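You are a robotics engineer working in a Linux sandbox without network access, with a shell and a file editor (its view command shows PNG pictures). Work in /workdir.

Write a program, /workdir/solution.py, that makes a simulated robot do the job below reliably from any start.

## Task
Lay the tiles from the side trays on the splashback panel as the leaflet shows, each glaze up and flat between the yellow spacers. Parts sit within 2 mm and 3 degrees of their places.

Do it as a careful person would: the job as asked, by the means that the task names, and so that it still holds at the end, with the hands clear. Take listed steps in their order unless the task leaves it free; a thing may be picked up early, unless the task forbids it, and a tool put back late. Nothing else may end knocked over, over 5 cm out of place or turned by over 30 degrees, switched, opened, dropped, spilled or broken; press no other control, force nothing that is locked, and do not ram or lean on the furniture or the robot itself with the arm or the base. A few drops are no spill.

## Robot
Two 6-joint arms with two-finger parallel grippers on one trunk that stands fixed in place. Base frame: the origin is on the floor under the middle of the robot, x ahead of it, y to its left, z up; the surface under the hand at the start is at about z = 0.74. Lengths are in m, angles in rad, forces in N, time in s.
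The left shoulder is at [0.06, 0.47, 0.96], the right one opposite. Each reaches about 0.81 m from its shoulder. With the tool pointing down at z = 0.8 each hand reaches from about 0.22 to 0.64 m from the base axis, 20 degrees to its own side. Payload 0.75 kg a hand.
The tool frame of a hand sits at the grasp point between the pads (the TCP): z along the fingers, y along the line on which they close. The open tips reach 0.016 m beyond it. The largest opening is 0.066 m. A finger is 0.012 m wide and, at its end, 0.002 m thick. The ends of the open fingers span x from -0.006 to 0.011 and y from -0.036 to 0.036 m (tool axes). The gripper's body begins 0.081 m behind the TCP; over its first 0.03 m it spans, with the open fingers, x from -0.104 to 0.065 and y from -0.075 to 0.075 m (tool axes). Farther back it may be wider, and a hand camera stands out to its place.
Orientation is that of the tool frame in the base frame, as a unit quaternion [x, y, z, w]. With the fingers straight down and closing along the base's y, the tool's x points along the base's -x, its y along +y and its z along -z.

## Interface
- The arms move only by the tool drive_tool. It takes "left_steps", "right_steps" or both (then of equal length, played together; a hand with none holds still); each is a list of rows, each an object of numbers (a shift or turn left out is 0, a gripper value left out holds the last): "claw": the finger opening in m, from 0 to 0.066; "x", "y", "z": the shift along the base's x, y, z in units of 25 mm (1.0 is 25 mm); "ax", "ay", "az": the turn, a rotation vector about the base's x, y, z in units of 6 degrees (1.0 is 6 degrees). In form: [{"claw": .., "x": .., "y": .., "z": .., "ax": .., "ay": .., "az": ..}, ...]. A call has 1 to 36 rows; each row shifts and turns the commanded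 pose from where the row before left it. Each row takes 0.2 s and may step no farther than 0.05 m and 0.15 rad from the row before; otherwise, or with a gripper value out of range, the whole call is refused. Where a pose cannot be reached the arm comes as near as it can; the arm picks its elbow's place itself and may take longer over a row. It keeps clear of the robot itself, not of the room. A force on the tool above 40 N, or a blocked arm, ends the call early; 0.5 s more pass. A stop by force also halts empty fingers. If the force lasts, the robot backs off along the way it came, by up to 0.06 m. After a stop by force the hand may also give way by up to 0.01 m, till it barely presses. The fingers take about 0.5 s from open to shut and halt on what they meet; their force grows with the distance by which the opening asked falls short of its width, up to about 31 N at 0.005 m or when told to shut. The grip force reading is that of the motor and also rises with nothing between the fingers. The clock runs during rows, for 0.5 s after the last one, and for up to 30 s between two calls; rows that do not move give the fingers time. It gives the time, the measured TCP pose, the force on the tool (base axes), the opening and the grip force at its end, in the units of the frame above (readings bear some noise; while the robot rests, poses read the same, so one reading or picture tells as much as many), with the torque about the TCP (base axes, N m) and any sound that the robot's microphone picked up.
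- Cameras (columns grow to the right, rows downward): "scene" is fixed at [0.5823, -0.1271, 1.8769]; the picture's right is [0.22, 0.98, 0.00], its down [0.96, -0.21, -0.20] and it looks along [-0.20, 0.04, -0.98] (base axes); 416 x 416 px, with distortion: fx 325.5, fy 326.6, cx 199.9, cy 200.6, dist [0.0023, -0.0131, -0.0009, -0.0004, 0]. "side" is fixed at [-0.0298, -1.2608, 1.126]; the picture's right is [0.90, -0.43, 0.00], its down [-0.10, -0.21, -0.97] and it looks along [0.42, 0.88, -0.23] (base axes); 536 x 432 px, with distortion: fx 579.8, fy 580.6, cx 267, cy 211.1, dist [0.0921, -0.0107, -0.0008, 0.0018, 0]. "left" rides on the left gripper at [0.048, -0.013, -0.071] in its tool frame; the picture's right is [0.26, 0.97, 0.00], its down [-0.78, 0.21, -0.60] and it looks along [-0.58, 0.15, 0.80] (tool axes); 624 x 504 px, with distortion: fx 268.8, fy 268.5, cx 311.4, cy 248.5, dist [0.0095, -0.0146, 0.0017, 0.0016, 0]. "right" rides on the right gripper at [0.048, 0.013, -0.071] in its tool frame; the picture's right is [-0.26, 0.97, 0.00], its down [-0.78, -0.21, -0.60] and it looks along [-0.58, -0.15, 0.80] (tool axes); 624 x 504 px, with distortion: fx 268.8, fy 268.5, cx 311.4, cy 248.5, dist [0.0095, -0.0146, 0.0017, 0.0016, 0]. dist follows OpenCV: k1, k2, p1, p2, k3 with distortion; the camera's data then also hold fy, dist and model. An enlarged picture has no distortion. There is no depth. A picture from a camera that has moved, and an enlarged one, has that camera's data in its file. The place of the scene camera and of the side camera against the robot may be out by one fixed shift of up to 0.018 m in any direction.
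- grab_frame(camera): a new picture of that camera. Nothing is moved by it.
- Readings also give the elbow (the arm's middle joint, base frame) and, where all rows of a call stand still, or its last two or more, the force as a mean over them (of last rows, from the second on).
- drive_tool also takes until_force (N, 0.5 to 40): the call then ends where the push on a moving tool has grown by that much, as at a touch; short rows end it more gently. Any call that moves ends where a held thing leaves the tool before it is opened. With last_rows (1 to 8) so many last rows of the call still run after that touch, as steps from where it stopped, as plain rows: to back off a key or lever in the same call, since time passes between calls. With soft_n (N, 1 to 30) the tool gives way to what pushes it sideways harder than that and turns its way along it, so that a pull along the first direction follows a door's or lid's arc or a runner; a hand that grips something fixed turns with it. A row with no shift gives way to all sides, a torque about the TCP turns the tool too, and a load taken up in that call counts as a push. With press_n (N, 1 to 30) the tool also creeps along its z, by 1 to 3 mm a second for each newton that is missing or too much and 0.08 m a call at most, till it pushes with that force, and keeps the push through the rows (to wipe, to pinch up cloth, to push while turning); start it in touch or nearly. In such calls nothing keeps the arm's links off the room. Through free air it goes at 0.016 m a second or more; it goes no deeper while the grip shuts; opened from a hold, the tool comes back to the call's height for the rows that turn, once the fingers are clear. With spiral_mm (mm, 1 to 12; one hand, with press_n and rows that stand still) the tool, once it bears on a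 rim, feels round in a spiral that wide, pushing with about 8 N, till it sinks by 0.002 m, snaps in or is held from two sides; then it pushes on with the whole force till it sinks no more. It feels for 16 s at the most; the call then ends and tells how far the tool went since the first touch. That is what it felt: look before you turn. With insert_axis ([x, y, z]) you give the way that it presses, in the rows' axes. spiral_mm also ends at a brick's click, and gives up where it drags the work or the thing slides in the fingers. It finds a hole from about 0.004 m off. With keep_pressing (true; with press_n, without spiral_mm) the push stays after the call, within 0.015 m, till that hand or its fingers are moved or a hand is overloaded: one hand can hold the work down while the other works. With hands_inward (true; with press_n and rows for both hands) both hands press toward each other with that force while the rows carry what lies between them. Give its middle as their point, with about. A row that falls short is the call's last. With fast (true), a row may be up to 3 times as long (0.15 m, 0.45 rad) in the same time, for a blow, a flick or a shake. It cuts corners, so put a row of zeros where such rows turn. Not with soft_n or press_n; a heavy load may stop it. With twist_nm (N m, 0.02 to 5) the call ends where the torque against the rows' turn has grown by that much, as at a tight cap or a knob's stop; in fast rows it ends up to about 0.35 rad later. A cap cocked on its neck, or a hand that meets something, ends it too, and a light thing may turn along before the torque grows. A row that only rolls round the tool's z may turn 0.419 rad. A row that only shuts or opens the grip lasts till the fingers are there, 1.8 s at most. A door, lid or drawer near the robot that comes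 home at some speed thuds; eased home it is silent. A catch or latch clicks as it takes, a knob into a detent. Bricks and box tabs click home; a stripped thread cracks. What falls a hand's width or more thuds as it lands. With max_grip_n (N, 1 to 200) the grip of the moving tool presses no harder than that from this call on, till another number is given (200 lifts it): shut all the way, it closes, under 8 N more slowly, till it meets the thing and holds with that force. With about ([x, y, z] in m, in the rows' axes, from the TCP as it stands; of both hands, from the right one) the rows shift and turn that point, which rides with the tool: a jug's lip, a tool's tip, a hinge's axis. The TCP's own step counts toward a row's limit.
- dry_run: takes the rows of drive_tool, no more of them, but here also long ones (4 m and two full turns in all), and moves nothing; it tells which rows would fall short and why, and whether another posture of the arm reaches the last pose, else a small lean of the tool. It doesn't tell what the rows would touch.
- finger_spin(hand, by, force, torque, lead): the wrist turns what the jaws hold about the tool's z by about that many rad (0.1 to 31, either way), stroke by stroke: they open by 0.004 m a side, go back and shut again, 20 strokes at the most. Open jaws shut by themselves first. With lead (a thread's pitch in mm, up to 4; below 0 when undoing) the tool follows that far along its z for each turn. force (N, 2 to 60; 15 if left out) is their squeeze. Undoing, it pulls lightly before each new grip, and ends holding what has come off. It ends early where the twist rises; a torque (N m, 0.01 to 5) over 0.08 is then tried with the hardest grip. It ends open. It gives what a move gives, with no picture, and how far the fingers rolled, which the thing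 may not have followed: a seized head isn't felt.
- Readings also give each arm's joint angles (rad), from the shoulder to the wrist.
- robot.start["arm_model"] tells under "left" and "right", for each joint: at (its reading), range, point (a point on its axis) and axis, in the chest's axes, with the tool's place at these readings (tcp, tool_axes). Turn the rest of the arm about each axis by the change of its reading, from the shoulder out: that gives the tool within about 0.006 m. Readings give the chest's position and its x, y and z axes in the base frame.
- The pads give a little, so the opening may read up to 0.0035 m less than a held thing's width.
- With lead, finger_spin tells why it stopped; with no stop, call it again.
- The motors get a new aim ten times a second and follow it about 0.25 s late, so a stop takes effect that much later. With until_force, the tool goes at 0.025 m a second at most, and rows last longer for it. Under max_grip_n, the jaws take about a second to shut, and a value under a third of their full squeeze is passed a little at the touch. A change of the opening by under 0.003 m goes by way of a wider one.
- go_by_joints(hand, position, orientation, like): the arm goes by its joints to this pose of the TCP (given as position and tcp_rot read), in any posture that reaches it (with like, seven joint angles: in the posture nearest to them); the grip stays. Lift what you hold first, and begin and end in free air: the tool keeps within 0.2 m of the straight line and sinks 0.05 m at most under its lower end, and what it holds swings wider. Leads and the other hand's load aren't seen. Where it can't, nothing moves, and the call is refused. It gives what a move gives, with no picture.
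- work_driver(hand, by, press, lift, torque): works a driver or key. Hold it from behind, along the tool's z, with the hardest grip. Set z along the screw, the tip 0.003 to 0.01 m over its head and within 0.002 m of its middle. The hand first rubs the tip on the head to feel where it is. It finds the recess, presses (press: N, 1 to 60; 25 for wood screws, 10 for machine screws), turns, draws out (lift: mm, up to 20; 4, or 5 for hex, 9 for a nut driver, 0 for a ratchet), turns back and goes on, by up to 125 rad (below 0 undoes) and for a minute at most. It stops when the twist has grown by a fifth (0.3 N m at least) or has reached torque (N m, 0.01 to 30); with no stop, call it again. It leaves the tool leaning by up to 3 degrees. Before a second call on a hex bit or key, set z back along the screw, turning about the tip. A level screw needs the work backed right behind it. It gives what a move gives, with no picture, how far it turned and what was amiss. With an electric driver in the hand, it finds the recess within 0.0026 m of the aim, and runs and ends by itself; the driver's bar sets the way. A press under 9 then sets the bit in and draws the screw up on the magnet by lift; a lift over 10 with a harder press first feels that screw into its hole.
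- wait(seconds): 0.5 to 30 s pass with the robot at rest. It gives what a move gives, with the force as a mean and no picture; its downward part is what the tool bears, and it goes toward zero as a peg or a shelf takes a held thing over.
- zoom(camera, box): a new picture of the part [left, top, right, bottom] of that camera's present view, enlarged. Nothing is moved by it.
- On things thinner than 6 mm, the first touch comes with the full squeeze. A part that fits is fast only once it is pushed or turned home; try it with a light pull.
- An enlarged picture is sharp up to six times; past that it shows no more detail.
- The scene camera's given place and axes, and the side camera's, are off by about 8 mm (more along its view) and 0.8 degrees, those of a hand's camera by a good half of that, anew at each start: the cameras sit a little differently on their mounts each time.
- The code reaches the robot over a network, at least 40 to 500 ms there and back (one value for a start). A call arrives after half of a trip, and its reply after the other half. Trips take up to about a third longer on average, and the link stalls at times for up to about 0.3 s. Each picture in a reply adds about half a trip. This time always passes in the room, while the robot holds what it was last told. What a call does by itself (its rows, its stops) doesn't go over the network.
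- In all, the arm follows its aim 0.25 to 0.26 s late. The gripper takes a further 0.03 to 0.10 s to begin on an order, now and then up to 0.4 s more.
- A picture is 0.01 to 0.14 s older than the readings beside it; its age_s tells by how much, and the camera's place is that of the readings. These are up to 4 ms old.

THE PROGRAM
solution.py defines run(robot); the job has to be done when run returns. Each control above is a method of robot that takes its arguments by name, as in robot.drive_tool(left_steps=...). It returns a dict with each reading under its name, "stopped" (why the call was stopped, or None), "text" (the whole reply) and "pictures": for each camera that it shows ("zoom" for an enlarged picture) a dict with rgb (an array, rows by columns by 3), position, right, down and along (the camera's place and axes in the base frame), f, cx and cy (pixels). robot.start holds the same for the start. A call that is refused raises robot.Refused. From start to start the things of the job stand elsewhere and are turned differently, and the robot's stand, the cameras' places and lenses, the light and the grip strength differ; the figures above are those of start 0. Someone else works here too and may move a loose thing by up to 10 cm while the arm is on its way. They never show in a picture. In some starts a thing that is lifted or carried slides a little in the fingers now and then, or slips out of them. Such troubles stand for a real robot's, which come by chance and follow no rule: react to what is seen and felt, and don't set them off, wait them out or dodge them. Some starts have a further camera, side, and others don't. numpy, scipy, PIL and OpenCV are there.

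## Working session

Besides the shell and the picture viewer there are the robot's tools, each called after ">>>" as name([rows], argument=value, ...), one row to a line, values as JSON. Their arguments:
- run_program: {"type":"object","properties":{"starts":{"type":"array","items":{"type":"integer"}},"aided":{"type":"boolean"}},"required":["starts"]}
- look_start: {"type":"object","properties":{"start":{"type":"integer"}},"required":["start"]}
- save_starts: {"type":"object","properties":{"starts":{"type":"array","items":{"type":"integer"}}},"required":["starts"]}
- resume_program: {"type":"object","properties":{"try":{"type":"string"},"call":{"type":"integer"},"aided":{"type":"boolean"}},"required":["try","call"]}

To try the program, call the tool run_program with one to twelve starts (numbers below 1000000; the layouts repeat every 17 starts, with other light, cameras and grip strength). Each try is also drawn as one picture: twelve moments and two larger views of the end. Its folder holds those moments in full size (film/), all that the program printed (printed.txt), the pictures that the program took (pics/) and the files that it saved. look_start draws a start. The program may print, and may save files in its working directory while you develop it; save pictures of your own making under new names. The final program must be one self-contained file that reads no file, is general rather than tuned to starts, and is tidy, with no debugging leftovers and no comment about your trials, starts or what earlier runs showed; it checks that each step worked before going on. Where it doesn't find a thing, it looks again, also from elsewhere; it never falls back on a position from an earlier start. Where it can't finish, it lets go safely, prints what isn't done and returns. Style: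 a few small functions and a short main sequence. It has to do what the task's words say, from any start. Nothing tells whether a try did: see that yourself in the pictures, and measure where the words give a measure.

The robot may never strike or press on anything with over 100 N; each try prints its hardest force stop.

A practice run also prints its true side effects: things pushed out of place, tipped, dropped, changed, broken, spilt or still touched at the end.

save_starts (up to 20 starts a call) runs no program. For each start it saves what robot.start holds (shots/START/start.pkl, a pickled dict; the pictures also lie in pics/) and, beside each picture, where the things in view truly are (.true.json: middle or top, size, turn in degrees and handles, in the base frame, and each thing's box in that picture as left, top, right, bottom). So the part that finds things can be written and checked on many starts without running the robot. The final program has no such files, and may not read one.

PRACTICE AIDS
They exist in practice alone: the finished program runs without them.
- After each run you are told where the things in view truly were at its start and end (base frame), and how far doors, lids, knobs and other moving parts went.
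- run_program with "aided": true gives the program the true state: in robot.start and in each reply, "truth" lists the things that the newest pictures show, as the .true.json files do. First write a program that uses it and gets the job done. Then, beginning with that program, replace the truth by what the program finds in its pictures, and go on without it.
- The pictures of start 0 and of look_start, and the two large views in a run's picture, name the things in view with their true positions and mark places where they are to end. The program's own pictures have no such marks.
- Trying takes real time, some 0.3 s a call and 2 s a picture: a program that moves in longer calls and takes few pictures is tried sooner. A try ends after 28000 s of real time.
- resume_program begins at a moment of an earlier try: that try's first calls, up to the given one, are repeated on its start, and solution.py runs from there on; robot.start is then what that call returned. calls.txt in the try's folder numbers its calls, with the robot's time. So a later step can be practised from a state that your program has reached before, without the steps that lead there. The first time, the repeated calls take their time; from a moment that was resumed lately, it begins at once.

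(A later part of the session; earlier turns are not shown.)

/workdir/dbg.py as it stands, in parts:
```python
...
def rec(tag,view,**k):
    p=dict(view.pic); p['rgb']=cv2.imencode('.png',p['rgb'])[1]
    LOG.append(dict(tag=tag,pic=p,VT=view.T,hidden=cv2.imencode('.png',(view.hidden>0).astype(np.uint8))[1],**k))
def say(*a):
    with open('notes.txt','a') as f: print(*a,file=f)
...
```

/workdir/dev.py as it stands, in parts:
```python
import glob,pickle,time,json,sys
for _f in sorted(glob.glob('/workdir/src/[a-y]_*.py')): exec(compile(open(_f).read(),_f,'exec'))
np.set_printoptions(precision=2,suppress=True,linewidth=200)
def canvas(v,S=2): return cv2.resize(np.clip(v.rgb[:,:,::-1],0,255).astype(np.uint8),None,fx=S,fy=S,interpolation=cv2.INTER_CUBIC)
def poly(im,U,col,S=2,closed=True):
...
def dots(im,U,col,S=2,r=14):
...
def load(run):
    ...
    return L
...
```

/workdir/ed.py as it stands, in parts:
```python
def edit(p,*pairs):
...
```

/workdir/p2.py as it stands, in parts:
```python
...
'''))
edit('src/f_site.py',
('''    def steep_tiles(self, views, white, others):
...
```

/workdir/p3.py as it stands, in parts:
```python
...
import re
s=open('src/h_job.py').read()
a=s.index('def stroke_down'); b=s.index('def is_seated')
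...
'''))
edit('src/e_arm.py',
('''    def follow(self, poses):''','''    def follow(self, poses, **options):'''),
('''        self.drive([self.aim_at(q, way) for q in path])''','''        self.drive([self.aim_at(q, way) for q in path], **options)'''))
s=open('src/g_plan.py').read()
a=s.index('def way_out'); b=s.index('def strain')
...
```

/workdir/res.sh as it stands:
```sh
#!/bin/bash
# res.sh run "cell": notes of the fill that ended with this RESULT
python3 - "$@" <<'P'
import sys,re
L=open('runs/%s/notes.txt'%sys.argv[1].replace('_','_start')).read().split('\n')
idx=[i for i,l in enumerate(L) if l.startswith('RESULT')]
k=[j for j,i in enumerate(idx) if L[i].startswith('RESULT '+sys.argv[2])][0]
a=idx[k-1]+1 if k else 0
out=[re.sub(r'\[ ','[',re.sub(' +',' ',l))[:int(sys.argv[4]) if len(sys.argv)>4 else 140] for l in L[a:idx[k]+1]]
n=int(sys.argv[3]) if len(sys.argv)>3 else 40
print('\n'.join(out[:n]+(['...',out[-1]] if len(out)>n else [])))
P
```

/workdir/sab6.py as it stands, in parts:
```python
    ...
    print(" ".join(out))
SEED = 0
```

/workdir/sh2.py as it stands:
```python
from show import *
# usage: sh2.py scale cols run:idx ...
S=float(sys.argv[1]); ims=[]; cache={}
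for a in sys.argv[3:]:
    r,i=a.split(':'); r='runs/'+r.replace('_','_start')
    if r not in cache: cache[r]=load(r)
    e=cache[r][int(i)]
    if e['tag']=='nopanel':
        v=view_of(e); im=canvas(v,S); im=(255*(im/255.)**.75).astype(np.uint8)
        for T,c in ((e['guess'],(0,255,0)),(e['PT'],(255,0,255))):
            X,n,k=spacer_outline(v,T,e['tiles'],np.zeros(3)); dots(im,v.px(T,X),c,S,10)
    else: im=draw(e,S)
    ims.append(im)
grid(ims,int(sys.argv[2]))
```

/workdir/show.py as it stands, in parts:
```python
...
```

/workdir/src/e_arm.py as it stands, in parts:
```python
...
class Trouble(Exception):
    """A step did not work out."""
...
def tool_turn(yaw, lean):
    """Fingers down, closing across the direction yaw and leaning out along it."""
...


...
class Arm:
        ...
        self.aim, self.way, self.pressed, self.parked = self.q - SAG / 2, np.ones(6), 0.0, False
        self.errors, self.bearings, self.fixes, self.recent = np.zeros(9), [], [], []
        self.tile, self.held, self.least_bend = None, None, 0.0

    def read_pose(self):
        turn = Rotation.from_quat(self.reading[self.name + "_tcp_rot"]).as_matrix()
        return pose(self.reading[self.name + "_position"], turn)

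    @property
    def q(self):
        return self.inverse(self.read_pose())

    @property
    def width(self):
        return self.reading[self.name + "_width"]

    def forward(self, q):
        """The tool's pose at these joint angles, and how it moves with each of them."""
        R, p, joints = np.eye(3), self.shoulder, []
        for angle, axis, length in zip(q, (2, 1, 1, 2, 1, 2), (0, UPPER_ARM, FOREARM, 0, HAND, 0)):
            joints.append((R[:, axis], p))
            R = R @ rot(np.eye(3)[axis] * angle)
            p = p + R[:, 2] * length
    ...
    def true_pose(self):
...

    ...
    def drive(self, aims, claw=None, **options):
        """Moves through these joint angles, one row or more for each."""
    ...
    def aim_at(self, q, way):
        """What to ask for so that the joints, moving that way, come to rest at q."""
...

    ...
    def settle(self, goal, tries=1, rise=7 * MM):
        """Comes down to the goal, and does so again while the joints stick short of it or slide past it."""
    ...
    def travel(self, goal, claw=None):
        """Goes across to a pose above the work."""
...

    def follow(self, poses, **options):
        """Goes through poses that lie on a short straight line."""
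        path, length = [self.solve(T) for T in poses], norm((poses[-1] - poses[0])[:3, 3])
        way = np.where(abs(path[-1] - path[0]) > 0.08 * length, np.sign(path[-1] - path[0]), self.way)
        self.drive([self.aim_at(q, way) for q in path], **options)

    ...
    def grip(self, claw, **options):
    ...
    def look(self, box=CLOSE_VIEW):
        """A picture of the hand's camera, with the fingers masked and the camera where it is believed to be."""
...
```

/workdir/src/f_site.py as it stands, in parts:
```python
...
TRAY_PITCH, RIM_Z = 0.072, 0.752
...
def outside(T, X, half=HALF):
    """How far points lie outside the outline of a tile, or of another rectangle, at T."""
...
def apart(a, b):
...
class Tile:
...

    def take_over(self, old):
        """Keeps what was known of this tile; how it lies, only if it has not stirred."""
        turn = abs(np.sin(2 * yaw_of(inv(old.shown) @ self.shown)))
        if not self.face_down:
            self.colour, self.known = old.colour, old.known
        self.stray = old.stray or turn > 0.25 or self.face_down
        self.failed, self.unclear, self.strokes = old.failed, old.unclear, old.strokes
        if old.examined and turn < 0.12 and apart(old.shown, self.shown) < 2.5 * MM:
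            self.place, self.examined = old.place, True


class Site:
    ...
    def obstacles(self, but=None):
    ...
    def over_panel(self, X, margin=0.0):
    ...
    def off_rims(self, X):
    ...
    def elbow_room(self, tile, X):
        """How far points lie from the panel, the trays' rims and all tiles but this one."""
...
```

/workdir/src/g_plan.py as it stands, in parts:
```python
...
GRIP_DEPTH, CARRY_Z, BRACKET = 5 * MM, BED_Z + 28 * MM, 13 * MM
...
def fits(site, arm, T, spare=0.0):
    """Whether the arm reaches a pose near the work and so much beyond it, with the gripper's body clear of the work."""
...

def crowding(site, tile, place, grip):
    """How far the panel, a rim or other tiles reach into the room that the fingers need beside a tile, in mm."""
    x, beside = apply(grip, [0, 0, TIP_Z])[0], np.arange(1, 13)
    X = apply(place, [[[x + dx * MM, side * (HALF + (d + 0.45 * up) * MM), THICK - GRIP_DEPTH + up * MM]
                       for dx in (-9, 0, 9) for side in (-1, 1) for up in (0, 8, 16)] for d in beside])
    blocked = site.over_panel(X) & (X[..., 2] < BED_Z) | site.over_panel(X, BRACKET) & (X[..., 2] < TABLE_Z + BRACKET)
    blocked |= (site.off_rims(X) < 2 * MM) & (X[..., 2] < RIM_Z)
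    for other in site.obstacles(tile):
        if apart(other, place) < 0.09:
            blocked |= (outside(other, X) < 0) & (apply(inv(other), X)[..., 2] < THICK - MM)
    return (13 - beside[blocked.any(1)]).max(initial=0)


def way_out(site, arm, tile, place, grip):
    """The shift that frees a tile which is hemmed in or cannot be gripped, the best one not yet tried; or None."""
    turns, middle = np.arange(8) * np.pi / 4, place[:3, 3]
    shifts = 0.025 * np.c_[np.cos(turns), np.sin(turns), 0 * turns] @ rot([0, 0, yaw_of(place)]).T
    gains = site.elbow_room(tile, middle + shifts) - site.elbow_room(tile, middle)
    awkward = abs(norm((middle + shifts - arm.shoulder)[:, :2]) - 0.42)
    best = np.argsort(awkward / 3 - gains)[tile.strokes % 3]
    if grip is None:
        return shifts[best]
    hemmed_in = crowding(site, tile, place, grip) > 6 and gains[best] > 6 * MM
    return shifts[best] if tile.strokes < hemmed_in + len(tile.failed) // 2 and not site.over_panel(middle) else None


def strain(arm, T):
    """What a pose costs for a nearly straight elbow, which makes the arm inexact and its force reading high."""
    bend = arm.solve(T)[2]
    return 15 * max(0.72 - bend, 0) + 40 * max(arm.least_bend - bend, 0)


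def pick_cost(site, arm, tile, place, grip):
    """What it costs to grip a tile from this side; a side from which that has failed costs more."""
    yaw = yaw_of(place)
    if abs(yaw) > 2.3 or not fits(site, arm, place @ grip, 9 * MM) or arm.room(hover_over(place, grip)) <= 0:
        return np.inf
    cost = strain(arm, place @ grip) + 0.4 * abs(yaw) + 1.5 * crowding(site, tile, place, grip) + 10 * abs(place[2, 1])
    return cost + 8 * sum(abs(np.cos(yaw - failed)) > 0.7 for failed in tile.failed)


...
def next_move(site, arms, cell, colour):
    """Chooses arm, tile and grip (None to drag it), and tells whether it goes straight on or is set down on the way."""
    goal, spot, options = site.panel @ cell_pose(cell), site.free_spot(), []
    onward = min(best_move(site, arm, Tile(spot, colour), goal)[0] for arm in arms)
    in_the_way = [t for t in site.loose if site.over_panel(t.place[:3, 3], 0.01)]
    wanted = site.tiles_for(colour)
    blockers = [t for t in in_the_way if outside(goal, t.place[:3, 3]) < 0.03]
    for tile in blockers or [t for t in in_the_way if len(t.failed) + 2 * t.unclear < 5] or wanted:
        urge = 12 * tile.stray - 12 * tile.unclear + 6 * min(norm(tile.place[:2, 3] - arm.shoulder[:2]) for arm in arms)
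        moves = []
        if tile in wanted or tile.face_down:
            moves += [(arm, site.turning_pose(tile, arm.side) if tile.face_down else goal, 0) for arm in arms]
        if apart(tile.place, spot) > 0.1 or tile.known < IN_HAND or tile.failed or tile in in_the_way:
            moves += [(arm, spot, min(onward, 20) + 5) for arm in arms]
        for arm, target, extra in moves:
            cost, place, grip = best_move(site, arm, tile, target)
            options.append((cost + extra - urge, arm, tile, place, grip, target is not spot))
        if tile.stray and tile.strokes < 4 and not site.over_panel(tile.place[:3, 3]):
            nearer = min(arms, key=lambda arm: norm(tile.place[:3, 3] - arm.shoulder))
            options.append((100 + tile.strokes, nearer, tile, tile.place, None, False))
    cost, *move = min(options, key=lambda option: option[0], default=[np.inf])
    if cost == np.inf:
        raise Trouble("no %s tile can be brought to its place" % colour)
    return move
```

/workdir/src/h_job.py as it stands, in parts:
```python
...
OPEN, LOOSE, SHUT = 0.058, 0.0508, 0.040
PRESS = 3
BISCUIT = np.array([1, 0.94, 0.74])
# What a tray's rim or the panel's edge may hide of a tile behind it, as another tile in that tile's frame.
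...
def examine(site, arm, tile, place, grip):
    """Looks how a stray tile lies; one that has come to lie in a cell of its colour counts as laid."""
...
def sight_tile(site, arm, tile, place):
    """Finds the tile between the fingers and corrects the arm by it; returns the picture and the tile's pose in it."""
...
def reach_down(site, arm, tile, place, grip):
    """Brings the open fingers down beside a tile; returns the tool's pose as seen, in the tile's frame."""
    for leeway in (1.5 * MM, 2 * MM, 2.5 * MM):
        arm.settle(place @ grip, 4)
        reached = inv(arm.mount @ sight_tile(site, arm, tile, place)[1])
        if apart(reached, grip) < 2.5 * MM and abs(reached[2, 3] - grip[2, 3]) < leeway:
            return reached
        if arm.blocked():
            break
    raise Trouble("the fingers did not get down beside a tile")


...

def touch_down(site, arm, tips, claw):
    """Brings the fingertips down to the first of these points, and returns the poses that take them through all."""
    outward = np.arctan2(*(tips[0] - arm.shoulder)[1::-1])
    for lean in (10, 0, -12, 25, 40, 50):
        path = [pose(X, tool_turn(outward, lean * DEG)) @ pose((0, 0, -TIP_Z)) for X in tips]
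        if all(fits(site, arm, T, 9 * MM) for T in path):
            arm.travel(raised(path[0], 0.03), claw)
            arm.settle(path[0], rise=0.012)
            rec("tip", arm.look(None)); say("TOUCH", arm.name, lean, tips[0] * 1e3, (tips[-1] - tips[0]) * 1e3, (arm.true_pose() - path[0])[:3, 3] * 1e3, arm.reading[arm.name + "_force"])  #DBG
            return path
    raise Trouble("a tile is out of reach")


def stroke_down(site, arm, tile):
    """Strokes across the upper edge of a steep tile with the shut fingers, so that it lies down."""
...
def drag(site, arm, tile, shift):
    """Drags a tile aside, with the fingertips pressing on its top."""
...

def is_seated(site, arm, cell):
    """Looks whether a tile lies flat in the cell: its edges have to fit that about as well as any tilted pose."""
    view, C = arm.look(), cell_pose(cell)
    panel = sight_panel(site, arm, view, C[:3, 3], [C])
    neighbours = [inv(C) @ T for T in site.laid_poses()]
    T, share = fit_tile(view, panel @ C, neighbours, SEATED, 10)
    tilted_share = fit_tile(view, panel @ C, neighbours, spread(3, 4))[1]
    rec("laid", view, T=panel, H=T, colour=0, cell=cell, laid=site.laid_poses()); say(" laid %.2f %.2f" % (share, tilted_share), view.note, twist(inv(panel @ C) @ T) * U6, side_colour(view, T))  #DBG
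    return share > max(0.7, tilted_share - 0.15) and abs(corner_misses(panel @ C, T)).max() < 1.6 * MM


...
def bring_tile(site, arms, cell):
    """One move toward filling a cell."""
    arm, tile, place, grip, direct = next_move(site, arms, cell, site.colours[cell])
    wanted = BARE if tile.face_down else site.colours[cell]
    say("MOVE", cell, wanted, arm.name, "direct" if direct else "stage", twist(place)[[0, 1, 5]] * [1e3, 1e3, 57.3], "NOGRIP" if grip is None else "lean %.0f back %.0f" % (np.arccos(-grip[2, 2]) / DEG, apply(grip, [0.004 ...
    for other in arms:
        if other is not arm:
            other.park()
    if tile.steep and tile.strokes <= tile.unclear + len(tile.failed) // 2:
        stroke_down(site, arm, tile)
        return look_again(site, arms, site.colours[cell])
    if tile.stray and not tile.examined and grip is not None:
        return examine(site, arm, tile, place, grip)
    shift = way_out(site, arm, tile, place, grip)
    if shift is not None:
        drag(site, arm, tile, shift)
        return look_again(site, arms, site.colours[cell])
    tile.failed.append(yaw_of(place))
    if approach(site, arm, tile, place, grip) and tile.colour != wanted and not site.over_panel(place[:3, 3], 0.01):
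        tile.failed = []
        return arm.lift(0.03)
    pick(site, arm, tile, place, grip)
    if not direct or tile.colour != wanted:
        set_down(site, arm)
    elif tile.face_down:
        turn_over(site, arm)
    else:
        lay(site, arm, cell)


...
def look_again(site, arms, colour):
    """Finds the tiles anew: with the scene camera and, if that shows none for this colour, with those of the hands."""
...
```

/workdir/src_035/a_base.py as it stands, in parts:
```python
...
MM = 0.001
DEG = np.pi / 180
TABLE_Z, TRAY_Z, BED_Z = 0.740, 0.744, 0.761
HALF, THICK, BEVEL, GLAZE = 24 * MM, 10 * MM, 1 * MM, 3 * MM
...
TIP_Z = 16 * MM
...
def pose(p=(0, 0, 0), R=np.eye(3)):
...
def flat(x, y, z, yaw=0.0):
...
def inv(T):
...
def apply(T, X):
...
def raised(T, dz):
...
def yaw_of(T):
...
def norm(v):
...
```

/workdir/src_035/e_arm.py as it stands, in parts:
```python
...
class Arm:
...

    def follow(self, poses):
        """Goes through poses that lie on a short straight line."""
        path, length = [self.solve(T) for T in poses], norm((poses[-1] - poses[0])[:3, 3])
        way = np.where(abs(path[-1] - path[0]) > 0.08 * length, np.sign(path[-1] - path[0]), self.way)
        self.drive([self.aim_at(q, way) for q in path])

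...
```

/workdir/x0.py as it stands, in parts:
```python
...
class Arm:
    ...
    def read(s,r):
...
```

View /workdir/v/a.png

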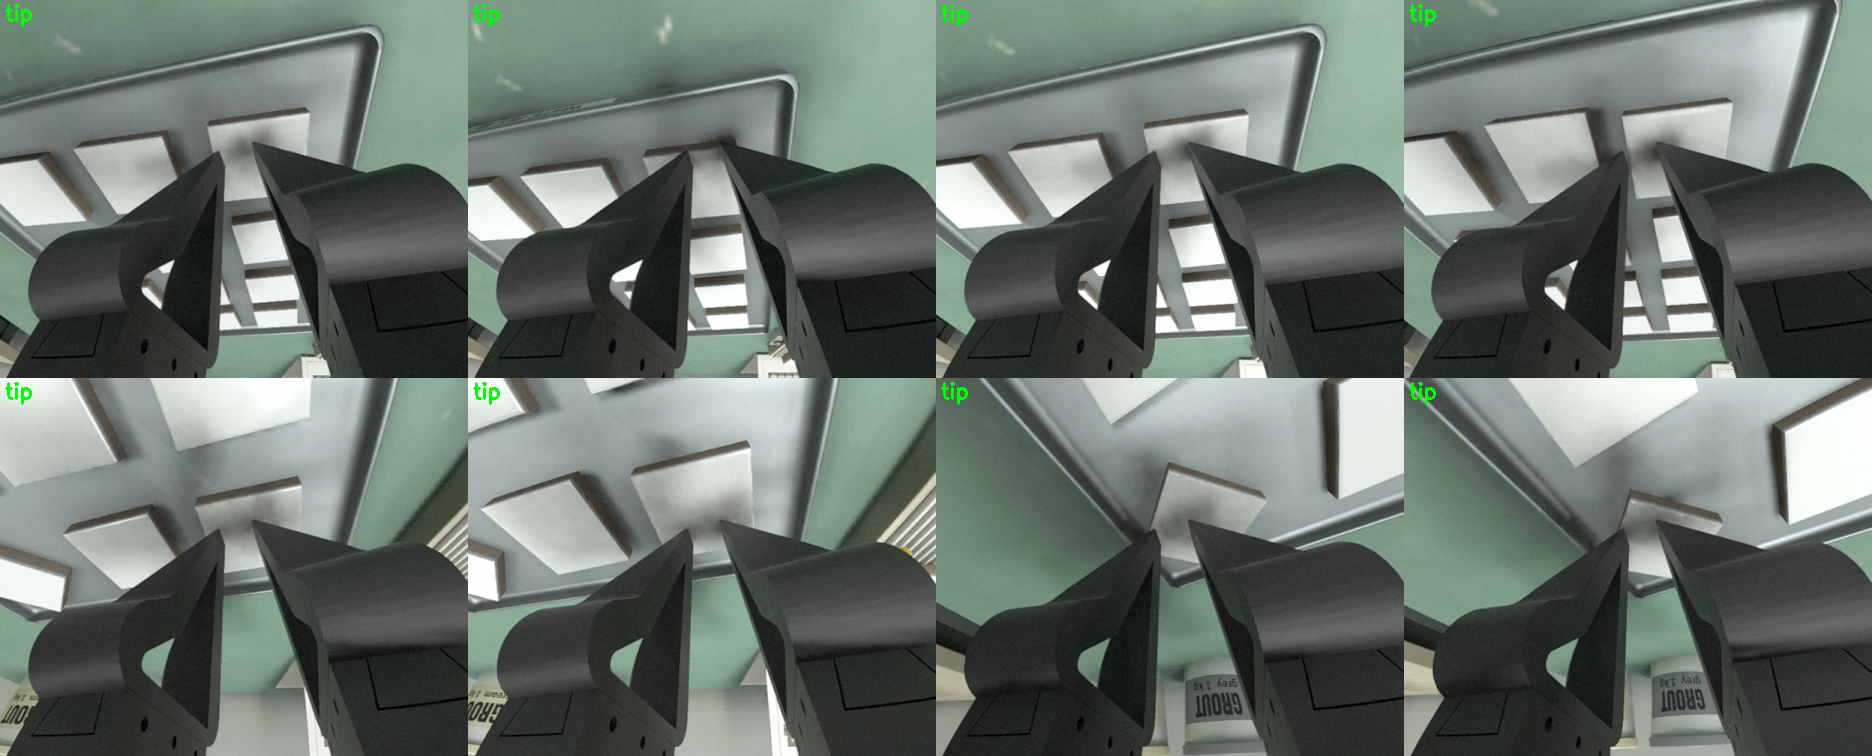

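```bash
cd /workdir; grep RESULT runs/035_start98/notes.txt | grep -v " 0 True"; ./res.sh 035_98 "(0, 1)" 45 150; grep RESULT runs/035_start105/notes.txt | grep -v " 0 True"; grep -n -B6 -m1 "no white tile" runs/035_start105/notes.txt | cut -c1-160
```

```text
RESULT (2, 3) rim 2 True log 34 63
RESULT (1, 4) edge 2 True log 152 183
RESULT (1, 2) rim 1 True log 221 250
RESULT (0, 1) corner 7 False log 391 472
 spot 1.00 [-1.48 1.62 -1.26 -0.67 -0.74 0.9 ] 0.40
 pick 1.00 [0.25 0.46 -1.09 -0.55 -0.36 -0.36] white [91. 93. 88.] [68. 62. 52.] [175. 179. 173.] [2.6, 0.9, 5.3]
 pick 0.98 [0.07 0.24 -0.18 -0.1 -0.17 -0.11] white [83. 86. 81.] [64. 58. 48.] [157. 161. 154.] [2.1, 1.4, 4.7]
 held 0.96 0.00 [0.08 0.01 0.08 -0.19 -0.01 0.1 ] depth 4.5 0.0467
DROPPED corner [350.49 -556.91 764. ]
STEEP 40 [364.85 -472.51 103. ]
survey 2 whi*0.350,-0.559(0.73 1.00 1.00) unshown []
MOVE (0, 1) white right direct [350. -559. -75.01] lean 18 back 1 t 1738.3
 examine 0 1.00 [-3.06 2.3 -0.66 -2.3 -0.49 -0.1 ]
 on panel [-52.8 -332.73 -17.66 -2.28 1.1 -75.29]
MOVE (0, 1) white right direct [351.43 -555.45 14.9 ] lean 14 back 2 t 1750.2
 spot 0.99 [2.23 3.3 1.05 0.37 -2.06 0.21] 0.53
DRAG [11.03 19.03 0. ] [0.41 -0.34 -1.05] [-1.6, -1.8, 12.1]
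TROUBLE stopped in row 5 (right hand): the force on the tool passed its limit at 40 N (the readings are from after the stop); the commanded pose is no
STEEP 40 [372.86 -477.06 87.4 ]
survey 2 whi*0.350,-0.559(0.72 1.00 1.00) unshown []
MOVE (0, 1) white right direct [350. -559. -75.01] lean 18 back 1 t 1769.3
 examine 0 1.00 [-2.89 3.6 -0.6 -2.52 -0.29 -0.43]
 on panel [-51.49 -332.56 -17.6 -2.34 1.41 -75.62]
MOVE (0, 1) white right direct [352.73 -555.27 -75.42] lean 18 back 1 t 1780.7
 spot 1.00 [0.27 0.06 -0.13 1.22 -0.27 0.18] 0.35
 pick 1.00 [-0.3 -0.95 -0.26 -1.06 -0.12 -0.16] white [92. 95. 92.] [70. 64. 53.] [163. 169. 162.] [1.9, 0.0, 5.1]
 pick 1.00 [-1.07 -0.42 0.29 -0.26 0.09 -0.08] white [88. 92. 88.] [69. 63. 52.] [157. 162. 155.] [-5.8, 1.8, 20.6]
TROUBLE the fingers did not get down beside a tile 1791.0
STEEP 40 [366.57 -472.8 101.6 ]
survey 2 whi*0.353,-0.555(0.72 1.00 1.00) unshown []
MOVE (0, 1) white right direct [352.73 -555.27 14.57] lean 14 back 2 t 1797.1
 spot 0.99 [1.7 1.44 0.7 0.15 -1.35 0.2 ] 0.02
 pick 0.94 [-0.88 -2.98 -0.26 -0.48 0.81 -0.18] white [48. 51. 47.] [27. 25. 21.] [181. 186. 180.] [2.2, -1.0, 5.2]
 wide 0 0.73 0.73 [-1.1 0.72 -0.15 0.15 0.31 0.09]
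 wide 1 0.73 1.00 [-1.05 0.68 -0.25 0.18 0.1 0.18]
 pick 1.00 [1.04 -0.68 0.25 -0.18 -0.1 -0.18] white [40. 43. 40.] [26. 23. 18.] [188. 194. 185.] [-6.1, 1.8, 5.5]
TROUBLE the fingers did not close on a tile 1823.2
STEEP 40 [368.24 -473.57 98.75]
survey 2 whi*0.353,-0.555(0.72 0.92 1.00) unshown []
MOVE (0, 1) white right direct [352.73 -555.27 -75.42] lean 18 back 1 t 1828.8
 spot 1.00 [-9.15 3.45 -1.17 1.23 1.11 -2.85] 1.40
 pick 1.00 [1.17 -0.54 -0.7 -1. -0.05 -0.29] white [96. 99. 95.] [72. 66. 55.] [167. 172. 167.] [1.1, 0.4, 5.3]
 pick 1.00 [-0.54 -0.17 0.3 -0.31 -0.05 -0.17] white [93. 97. 92.] [71. 65. 54.] [163. 169. 162.] [-4.8, 3.4, 21.2]
TROUBLE the fingers did not get down beside a tile 1846.8
STEEP 40 [380.25 -485.85 70.5 ]
survey 2 whi*0.353,-0.555(0.72 0.93 1.00) unshown []
MOVE (0, 1) white right direct [352.73 -555.27 14.57] lean 14 back 2 t 1852.9
 spot 1.00 [10.84 12.77 -0.99 1.31 -2.03 -3.3 ] 2.76
 pick 0.93 [-2.12 -1.61 -1.35 -0.84 0.37 -0.45] white [46. 47. 45.] [24. 22. 17.] [177. 185. 176.] [1.9, -1.0, 4.4]
...
RESULT (0, 1) corner 7 False log 391 472
RESULT (1, 4) any 1 True log 127 154
RESULT (1, 2) rim 2 True log 195 231
RESULT (1, 1) None 7 False log 231 388
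RESULT (0, 2) corner 7 False log 472 522
RESULT (0, 1) own 7 False log 522 570
RESULT (0, 0) own 7 False log 570 618
526-DROPPED corner [ 315.3  -476.64  764.  ]
527-survey 3 whi*0.309,-0.480(0.63 1.03 1.00) blu*0.292,-0.026(0.60 0.76 1.58) unshown []
528-MOVE (0, 2) white right direct [ 309.5  -479.5    69.01] lean 18 back 1 t 1869.1
529- examine 0 0.78 [  2.11  -1.71  12.37 -15.52  -1.69   1.91]
530- examine -1 0.92 [  3.72   1.22   7.95   0.96 -19.64   0.58]
531-  on panel [ -97.8  -262.7    -9.05   -2.65  -19.59  -20.25]
532:TROUBLE no white tile can be brought to its place 1887.7
```

```bash
cd /workdir; python3 - <<'E'
from dev import *
L=load('runs/035_start98'); print([(i,L[i]['tag']) for i in range(391,472) if L[i]['tag']!='survey'])
L=load('runs/035_start105'); print([(i,L[i]['tag']) for i in range(472,490) if L[i]['tag']!='survey'])
E
./res.sh 035_98 "(0, 1)" 100 150 | tail -32
```

```text
[(397, 'examine'), (398, 'spot'), (399, 'tip'), (406, 'examine'), (407, 'spot'), (408, 'pick'), (409, 'pick'), (416, 'spot'), (417, 'pick'), (418, 'pick'), (425, 'spot'), (426, 'pick'), (427, 'pick'), (434, 'spot'), (435, 'pick'), (436, 'pick'), (443, 'spot'), (444, 'tip'), (445, 'tip'), (452, 'examine'), (453, 'spot'), (454, 'pick'), (455, 'pick'), (462, 'examine'), (463, 'spot'), (464, 'pick'), (465, 'pick')]
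[(478, 'examine'), (479, 'examine')]
 pick 0.93 [-2.12 -1.61 -1.35 -0.84 0.37 -0.45] white [46. 47. 45.] [24. 22. 17.] [177. 185. 176.] [1.9, -1.0, 4.4]
 pick 0.84 [0.79 -0.5 -0.12 -0.25 -0.13 -0.1 ] white [43. 45. 42.] [25. 22. 17.] [175. 181. 174.] [-2.7, 1.2, 4.7]
TROUBLE the fingers did not close on a tile 1882.7
STEEP 40 [369.68 -474.65 94. ]
survey 2 whi*0.353,-0.555(0.72 1.00 1.00) unshown []
MOVE (0, 1) white right direct [352.73 -555.27 -75.42] lean 18 back 1 t 1888.2
 spot 1.00 [-1.5 -1.09 -0.38 0.24 0.41 -0.74] 0.30
DRAG [-5.53 21.29 0. ] [1.13 -0.61 -0.01] [-0.3, 0.9, 12.5]
 dragged [0.11 17.92 0.58] [8.3, -2.7, -2.7]
STEEP 40 [367.86 -469.47 98.33]
survey 2 whi*0.351,-0.555(0.73 0.92 1.00) unshown []
MOVE (0, 1) white right direct [351. -555.5 15. ] lean 8 back 3 t 1912.8
 examine 0 1.00 [4.54 5.62 -1.9 0.15 1.67 -2.08]
 on panel [-50.28 -326.19 -18.9 -0.07 1.67 12.73]
MOVE (0, 1) white right direct [353.93 -548.9 12.92] lean 8 back 3 t 1924.0
 spot 1.00 [0.42 0.31 0.12 0.06 0.14 -0.02] 0.67
 pick 0.97 [-0.71 -0.92 0.02 0.01 1.01 -0.2 ] white [75. 78. 75.] [40. 36. 30.] [172. 176. 169.] [1.3, -0.8, 5.1]
 pick 0.96 [-0.03 -0.72 -0.27 -0.08 0.1 -0.14] white [64. 67. 64.] [39. 35. 30.] [156. 161. 154.] [2.6, -1.2, 4.8]
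TROUBLE the fingers did not close on a tile 1941.8
STEEP 40 [377. -479.62 77.74]
survey 2 whi*0.351,-0.558(0.71 0.92 1.00) unshown []
MOVE (0, 1) white right direct [351. -558.5 -75.01] lean 18 back 1 t 1947.5
 examine 0 1.00 [-14.07 7.03 -1.9 0.44 1.07 -3.23]
 on panel [-50.04 -320.38 -18.9 1.08 0.62 -78.43]
MOVE (0, 1) white right direct [354.15 -543.09 11.77] lean 8 back 3 t 1958.6
 spot 1.00 [8.86 3.5 0.59 0.71 0.34 -1.81] 2.57
 pick 0.95 [0.91 0.29 -0.41 0.23 0.15 0.09] white [67. 70. 66.] [37. 35. 29.] [168. 173. 166.] [1.5, -0.8, 5.2]
 pick 0.93 [-0.13 0.17 -0.18 -0.04 0.06 0.07] white [58. 60. 57.] [36. 33. 27.] [148. 153. 146.] [2.2, -1.3, 4.5]
TROUBLE the fingers did not close on a tile 1978.2
STEEP 40 [366.35 -469.73 101.32]
survey 2 whi*0.350,-0.556(0.72 1.00 1.00) unshown []
RESULT (0, 1) corner 7 False log 391 472
```

```bash
cd /workdir; python3 sh2.py 1 3 035_98:397 035_98:409 035_98:418 035_98:455 035_105:478 035_105:479
```

```text
(no output)
```

View /workdir/v/a.png

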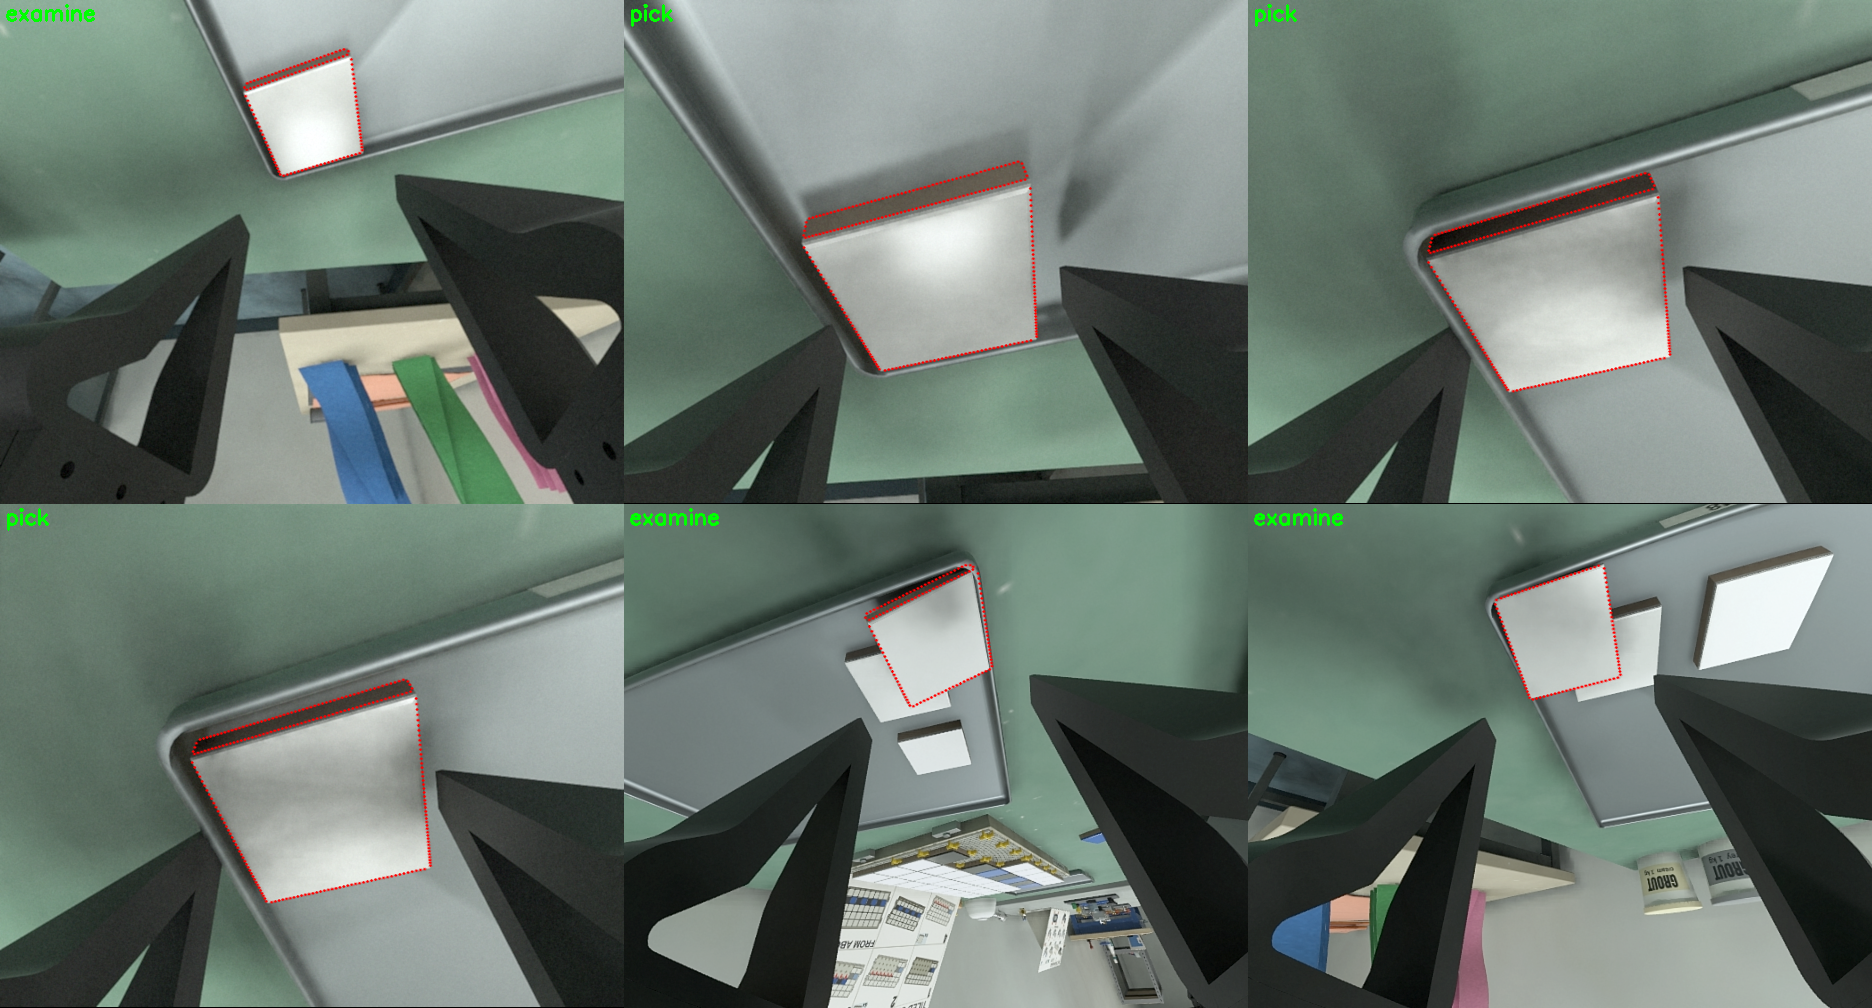

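```bash
cd /workdir; cat > p4.py <<'E'
from ed import edit
s=open('src/h_job.py').read()
a=s.index('def touch_down'); b=s.index('def is_seated')
s=s[:a]+'''def stroke(site, arm, tile):
    """Strokes with the shut fingers across the upper edge of a steep tile to lay it down, or pushes another aside."""
    way = tile.shown if tile.steep and not tile.examined else way_out(site, arm, tile)
    tips = apply(way, np.linspace([-0.045, 0, 0], [0.02 * tile.steep, 0, 0], 9))
    tips[:, 2] = max(BED_Z + THICK if way is tile.shown else tile.place[2, 3] + 6 * MM,
                     (RIM_Z + 5 * MM) * (site.elbow_room(tile, tips).min() < 5 * MM),
                     (BED_Z + THICK + 6 * MM) * site.over_panel(tips, 0.01).any())
    tile.strokes, tile.examined = tile.strokes + 1, False
    outward = np.arctan2(*(tips[0] - arm.shoulder)[1::-1])
    for lean in (10, 0, -12, 25, 40, 50):
        path = [pose(X, tool_turn(outward, lean * DEG)) @ pose((0, 0, -TIP_Z)) for X in tips]
        if all(fits(site, arm, T, 9 * MM) for T in path):
            arm.travel(raised(path[0], 0.03), 4 * MM)
            arm.settle(path[0], 2)
            rec("tip", arm.look(None)); say("STROKE", arm.name, lean, tips[0] * 1e3, (tips[-1] - tips[0]) * 1e3, (arm.true_pose() - path[0])[:3, 3] * 1e3, arm.reading[arm.name + "_force"])  #DBG
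            arm.follow(path)
            rec("tip", arm.look(None)); say(" stroked", (arm.true_pose() - path[-1])[:3, 3] * 1e3, arm.reading[arm.name + "_force"])  #DBG
            return


'''+s[b:]
open('src/h_job.py','w').write(s)
edit('src/h_job.py',
('PRESS = 3\n',''),
('''    if tile.steep and tile.strokes <= tile.unclear + len(tile.failed) // 2:
        stroke_down(site, arm, tile)
        return look_again(site, arms, site.colours[cell])
    if tile.stray and not tile.examined and grip is not None:
        return examine(site, arm, tile, place, grip)
    shift = way_out(site, arm, tile, place, grip)
    if shift is not None:
        drag(site, arm, tile, shift)
        return look_again(site, arms, site.colours[cell])
''','''    if grip is None or tile.stuck:
        stroke(site, arm, tile)
        return look_again(site, arms, site.colours[cell])
    if tile.stray and not tile.examined:
        return examine(site, arm, tile, place, grip)
'''),
('''    for leeway in (1.5 * MM, 2 * MM, 2.5 * MM):
        arm.settle(place @ grip, 4)
        reached = inv(arm.mount @ sight_tile(site, arm, tile, place)[1])
        if apart(reached, grip) < 2.5 * MM and abs(reached[2, 3] - grip[2, 3]) < leeway:
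            return reached
        if arm.blocked():
            break
    raise Trouble("the fingers did not get down beside a tile")
''','''    aside = sidestep(site, tile, place, grip)
    goal = pose((0, aside, 0)) @ grip
    if aside: say("ASIDE %.1f" % (aside * 1e3), crowding(site, tile, place, grip))  #DBG
    for leeway in (1.5 * MM, 2 * MM, 2.5 * MM):
        arm.settle(place @ goal, 4)
        reached = inv(arm.mount @ sight_tile(site, arm, tile, place)[1])
        if aside: say("  reached", (reached - goal)[:3, 3] * 1e3)  #DBG
        if apart(reached, goal) < 2.5 * MM and abs(reached[2, 3] - goal[2, 3]) < leeway:
            return reached
        if arm.blocked():
            break
    for claw in (SHUT, OPEN) if aside else ():
        arm.grip(claw)
    raise Trouble("the fingers did not get down beside a tile")
'''),
('''    """Brings the open fingers down beside a tile; returns the tool's pose as seen, in the tile's frame."""''',
 '''    """Brings the open fingers down beside a tile and returns the tool's pose as seen, in the tile's frame.

    Where a finger stays on top of something next to the tile, a pinch moves the tile away from that.
    """'''))
edit('src/e_arm.py',
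('''    def follow(self, poses, **options):''','''    def follow(self, poses):'''),
('''        self.drive([self.aim_at(q, way) for q in path], **options)''','''        self.drive([self.aim_at(q, way) for q in path])'''))
s=open('src/g_plan.py').read()
a=s.index('def crowding'); b=s.index('def strain')
s=s[:a]+'''def crowding(site, tile, place, grip):
    """How far the panel, a rim or other tiles reach into the fingers' room on a tile's right and left, in mm."""
    x, beside = apply(grip, [0, 0, TIP_Z])[0], np.arange(1, 13)
    X = apply(place, [[[[x + dx * MM, side * (HALF + (d + 0.45 * up) * MM), THICK - GRIP_DEPTH + up * MM]
                        for dx in (-9, 0, 9) for up in (0, 8, 16)] for d in beside] for side in (-1, 1)])
    blocked = site.over_panel(X) & (X[..., 2] < BED_Z) | site.over_panel(X, BRACKET) & (X[..., 2] < TABLE_Z + BRACKET)
    blocked |= (site.off_rims(X) < 2 * MM) & (X[..., 2] < RIM_Z + 2 * MM)
    for other in site.obstacles(tile):
        if apart(other, place) < 0.09:
            blocked |= (outside(other, X) < 0) & (apply(inv(other), X)[..., 2] < THICK - MM)
    return ((13 - beside) * blocked.any(2)).max(1)


def sidestep(site, tile, place, grip):
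    """How far to a tile's left the open fingers go down, to keep off what lies close to one of its sides."""
    right, left = crowding(site, tile, place, grip)
    wary = (tile.stray or len(tile.failed) > 1) and not site.over_panel(place[:3, 3])
    return wary * np.clip(0.7 * (right - left), -3.5, 3.5) * MM


def way_out(site, arm, tile):
    """A frame on a tile, x the best way not yet tried to push it: from free room, into more and into better reach."""
    def merit(way):
        behind, ahead = apply(way, [[-0.04, 0, 0], [0.025, 0, 0]])
        room = 2 * min(site.elbow_room(tile, behind), 0.01) + site.elbow_room(tile, ahead)
        return room - abs(norm((ahead - arm.shoulder)[:2]) - 0.42) / 3

    ways = [flat(*tile.place[:3, 3], yaw_of(tile.place) + eighth * np.pi / 4) for eighth in range(8)]
    return sorted(ways, key=merit, reverse=True)[tile.strokes % 4]


'''+s[b:]
open('src/g_plan.py','w').write(s)
edit('src/g_plan.py',
('''    cost = strain(arm, place @ grip) + 0.4 * abs(yaw) + 1.5 * crowding(site, tile, place, grip) + 10 * abs(place[2, 1])
''','''    cost = strain(arm, place @ grip) + 0.4 * abs(yaw) + 10 * abs(place[2, 1])
    cost += 1.5 * crowding(site, tile, place, grip).sum()
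'''),
('''        if tile.stray and tile.strokes < 4 and not site.over_panel(tile.place[:3, 3]):''','''        if tile.stray and tile.strokes < 4:'''),
('''    """Chooses arm, tile and grip (None to drag it), and tells whether it goes straight on or is set down on the way."""''',
 '''    """Chooses arm, tile and grip (None: push it), and tells whether it goes straight on or is set down on the way."""'''))
edit('src/f_site.py',
('''    def take_over(self, old):''','''    @property
    def stuck(self):
        """Whether it is due for a stroke: a steep one at once, any other after some tries that came to nothing."""
        tries = len(self.failed) + 2 * self.unclear
        return self.strokes <= tries // 2 if self.steep else self.strokes < tries // 4

    def take_over(self, old):'''))
E
python3 p4.py; grep -n "off_rims\|def elbow_room" -A2 src/f_site.py | head -20; sed -i 's/SEED = 0/SEED = 0/' sab6.py; ./mk.sh sab6.py
```

```text
85:    def off_rims(self, X):
86-        return np.min([np.ones(X.shape[:-1])] + [abs(outside(T, X, half)) for T, half in self.trays], 0)
87-
88:    def elbow_room(self, tile, X):
89-        """How far points lie from the panel, the trays' rims and all tiles but this one."""
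90-        gaps = [outside(t.place, X) for t in self.loose if t is not tile]
91:        return np.min(gaps + [self.off_panel(X), self.off_rims(X)], 0)
92-
93-    def overview(self, middle, radius):
```

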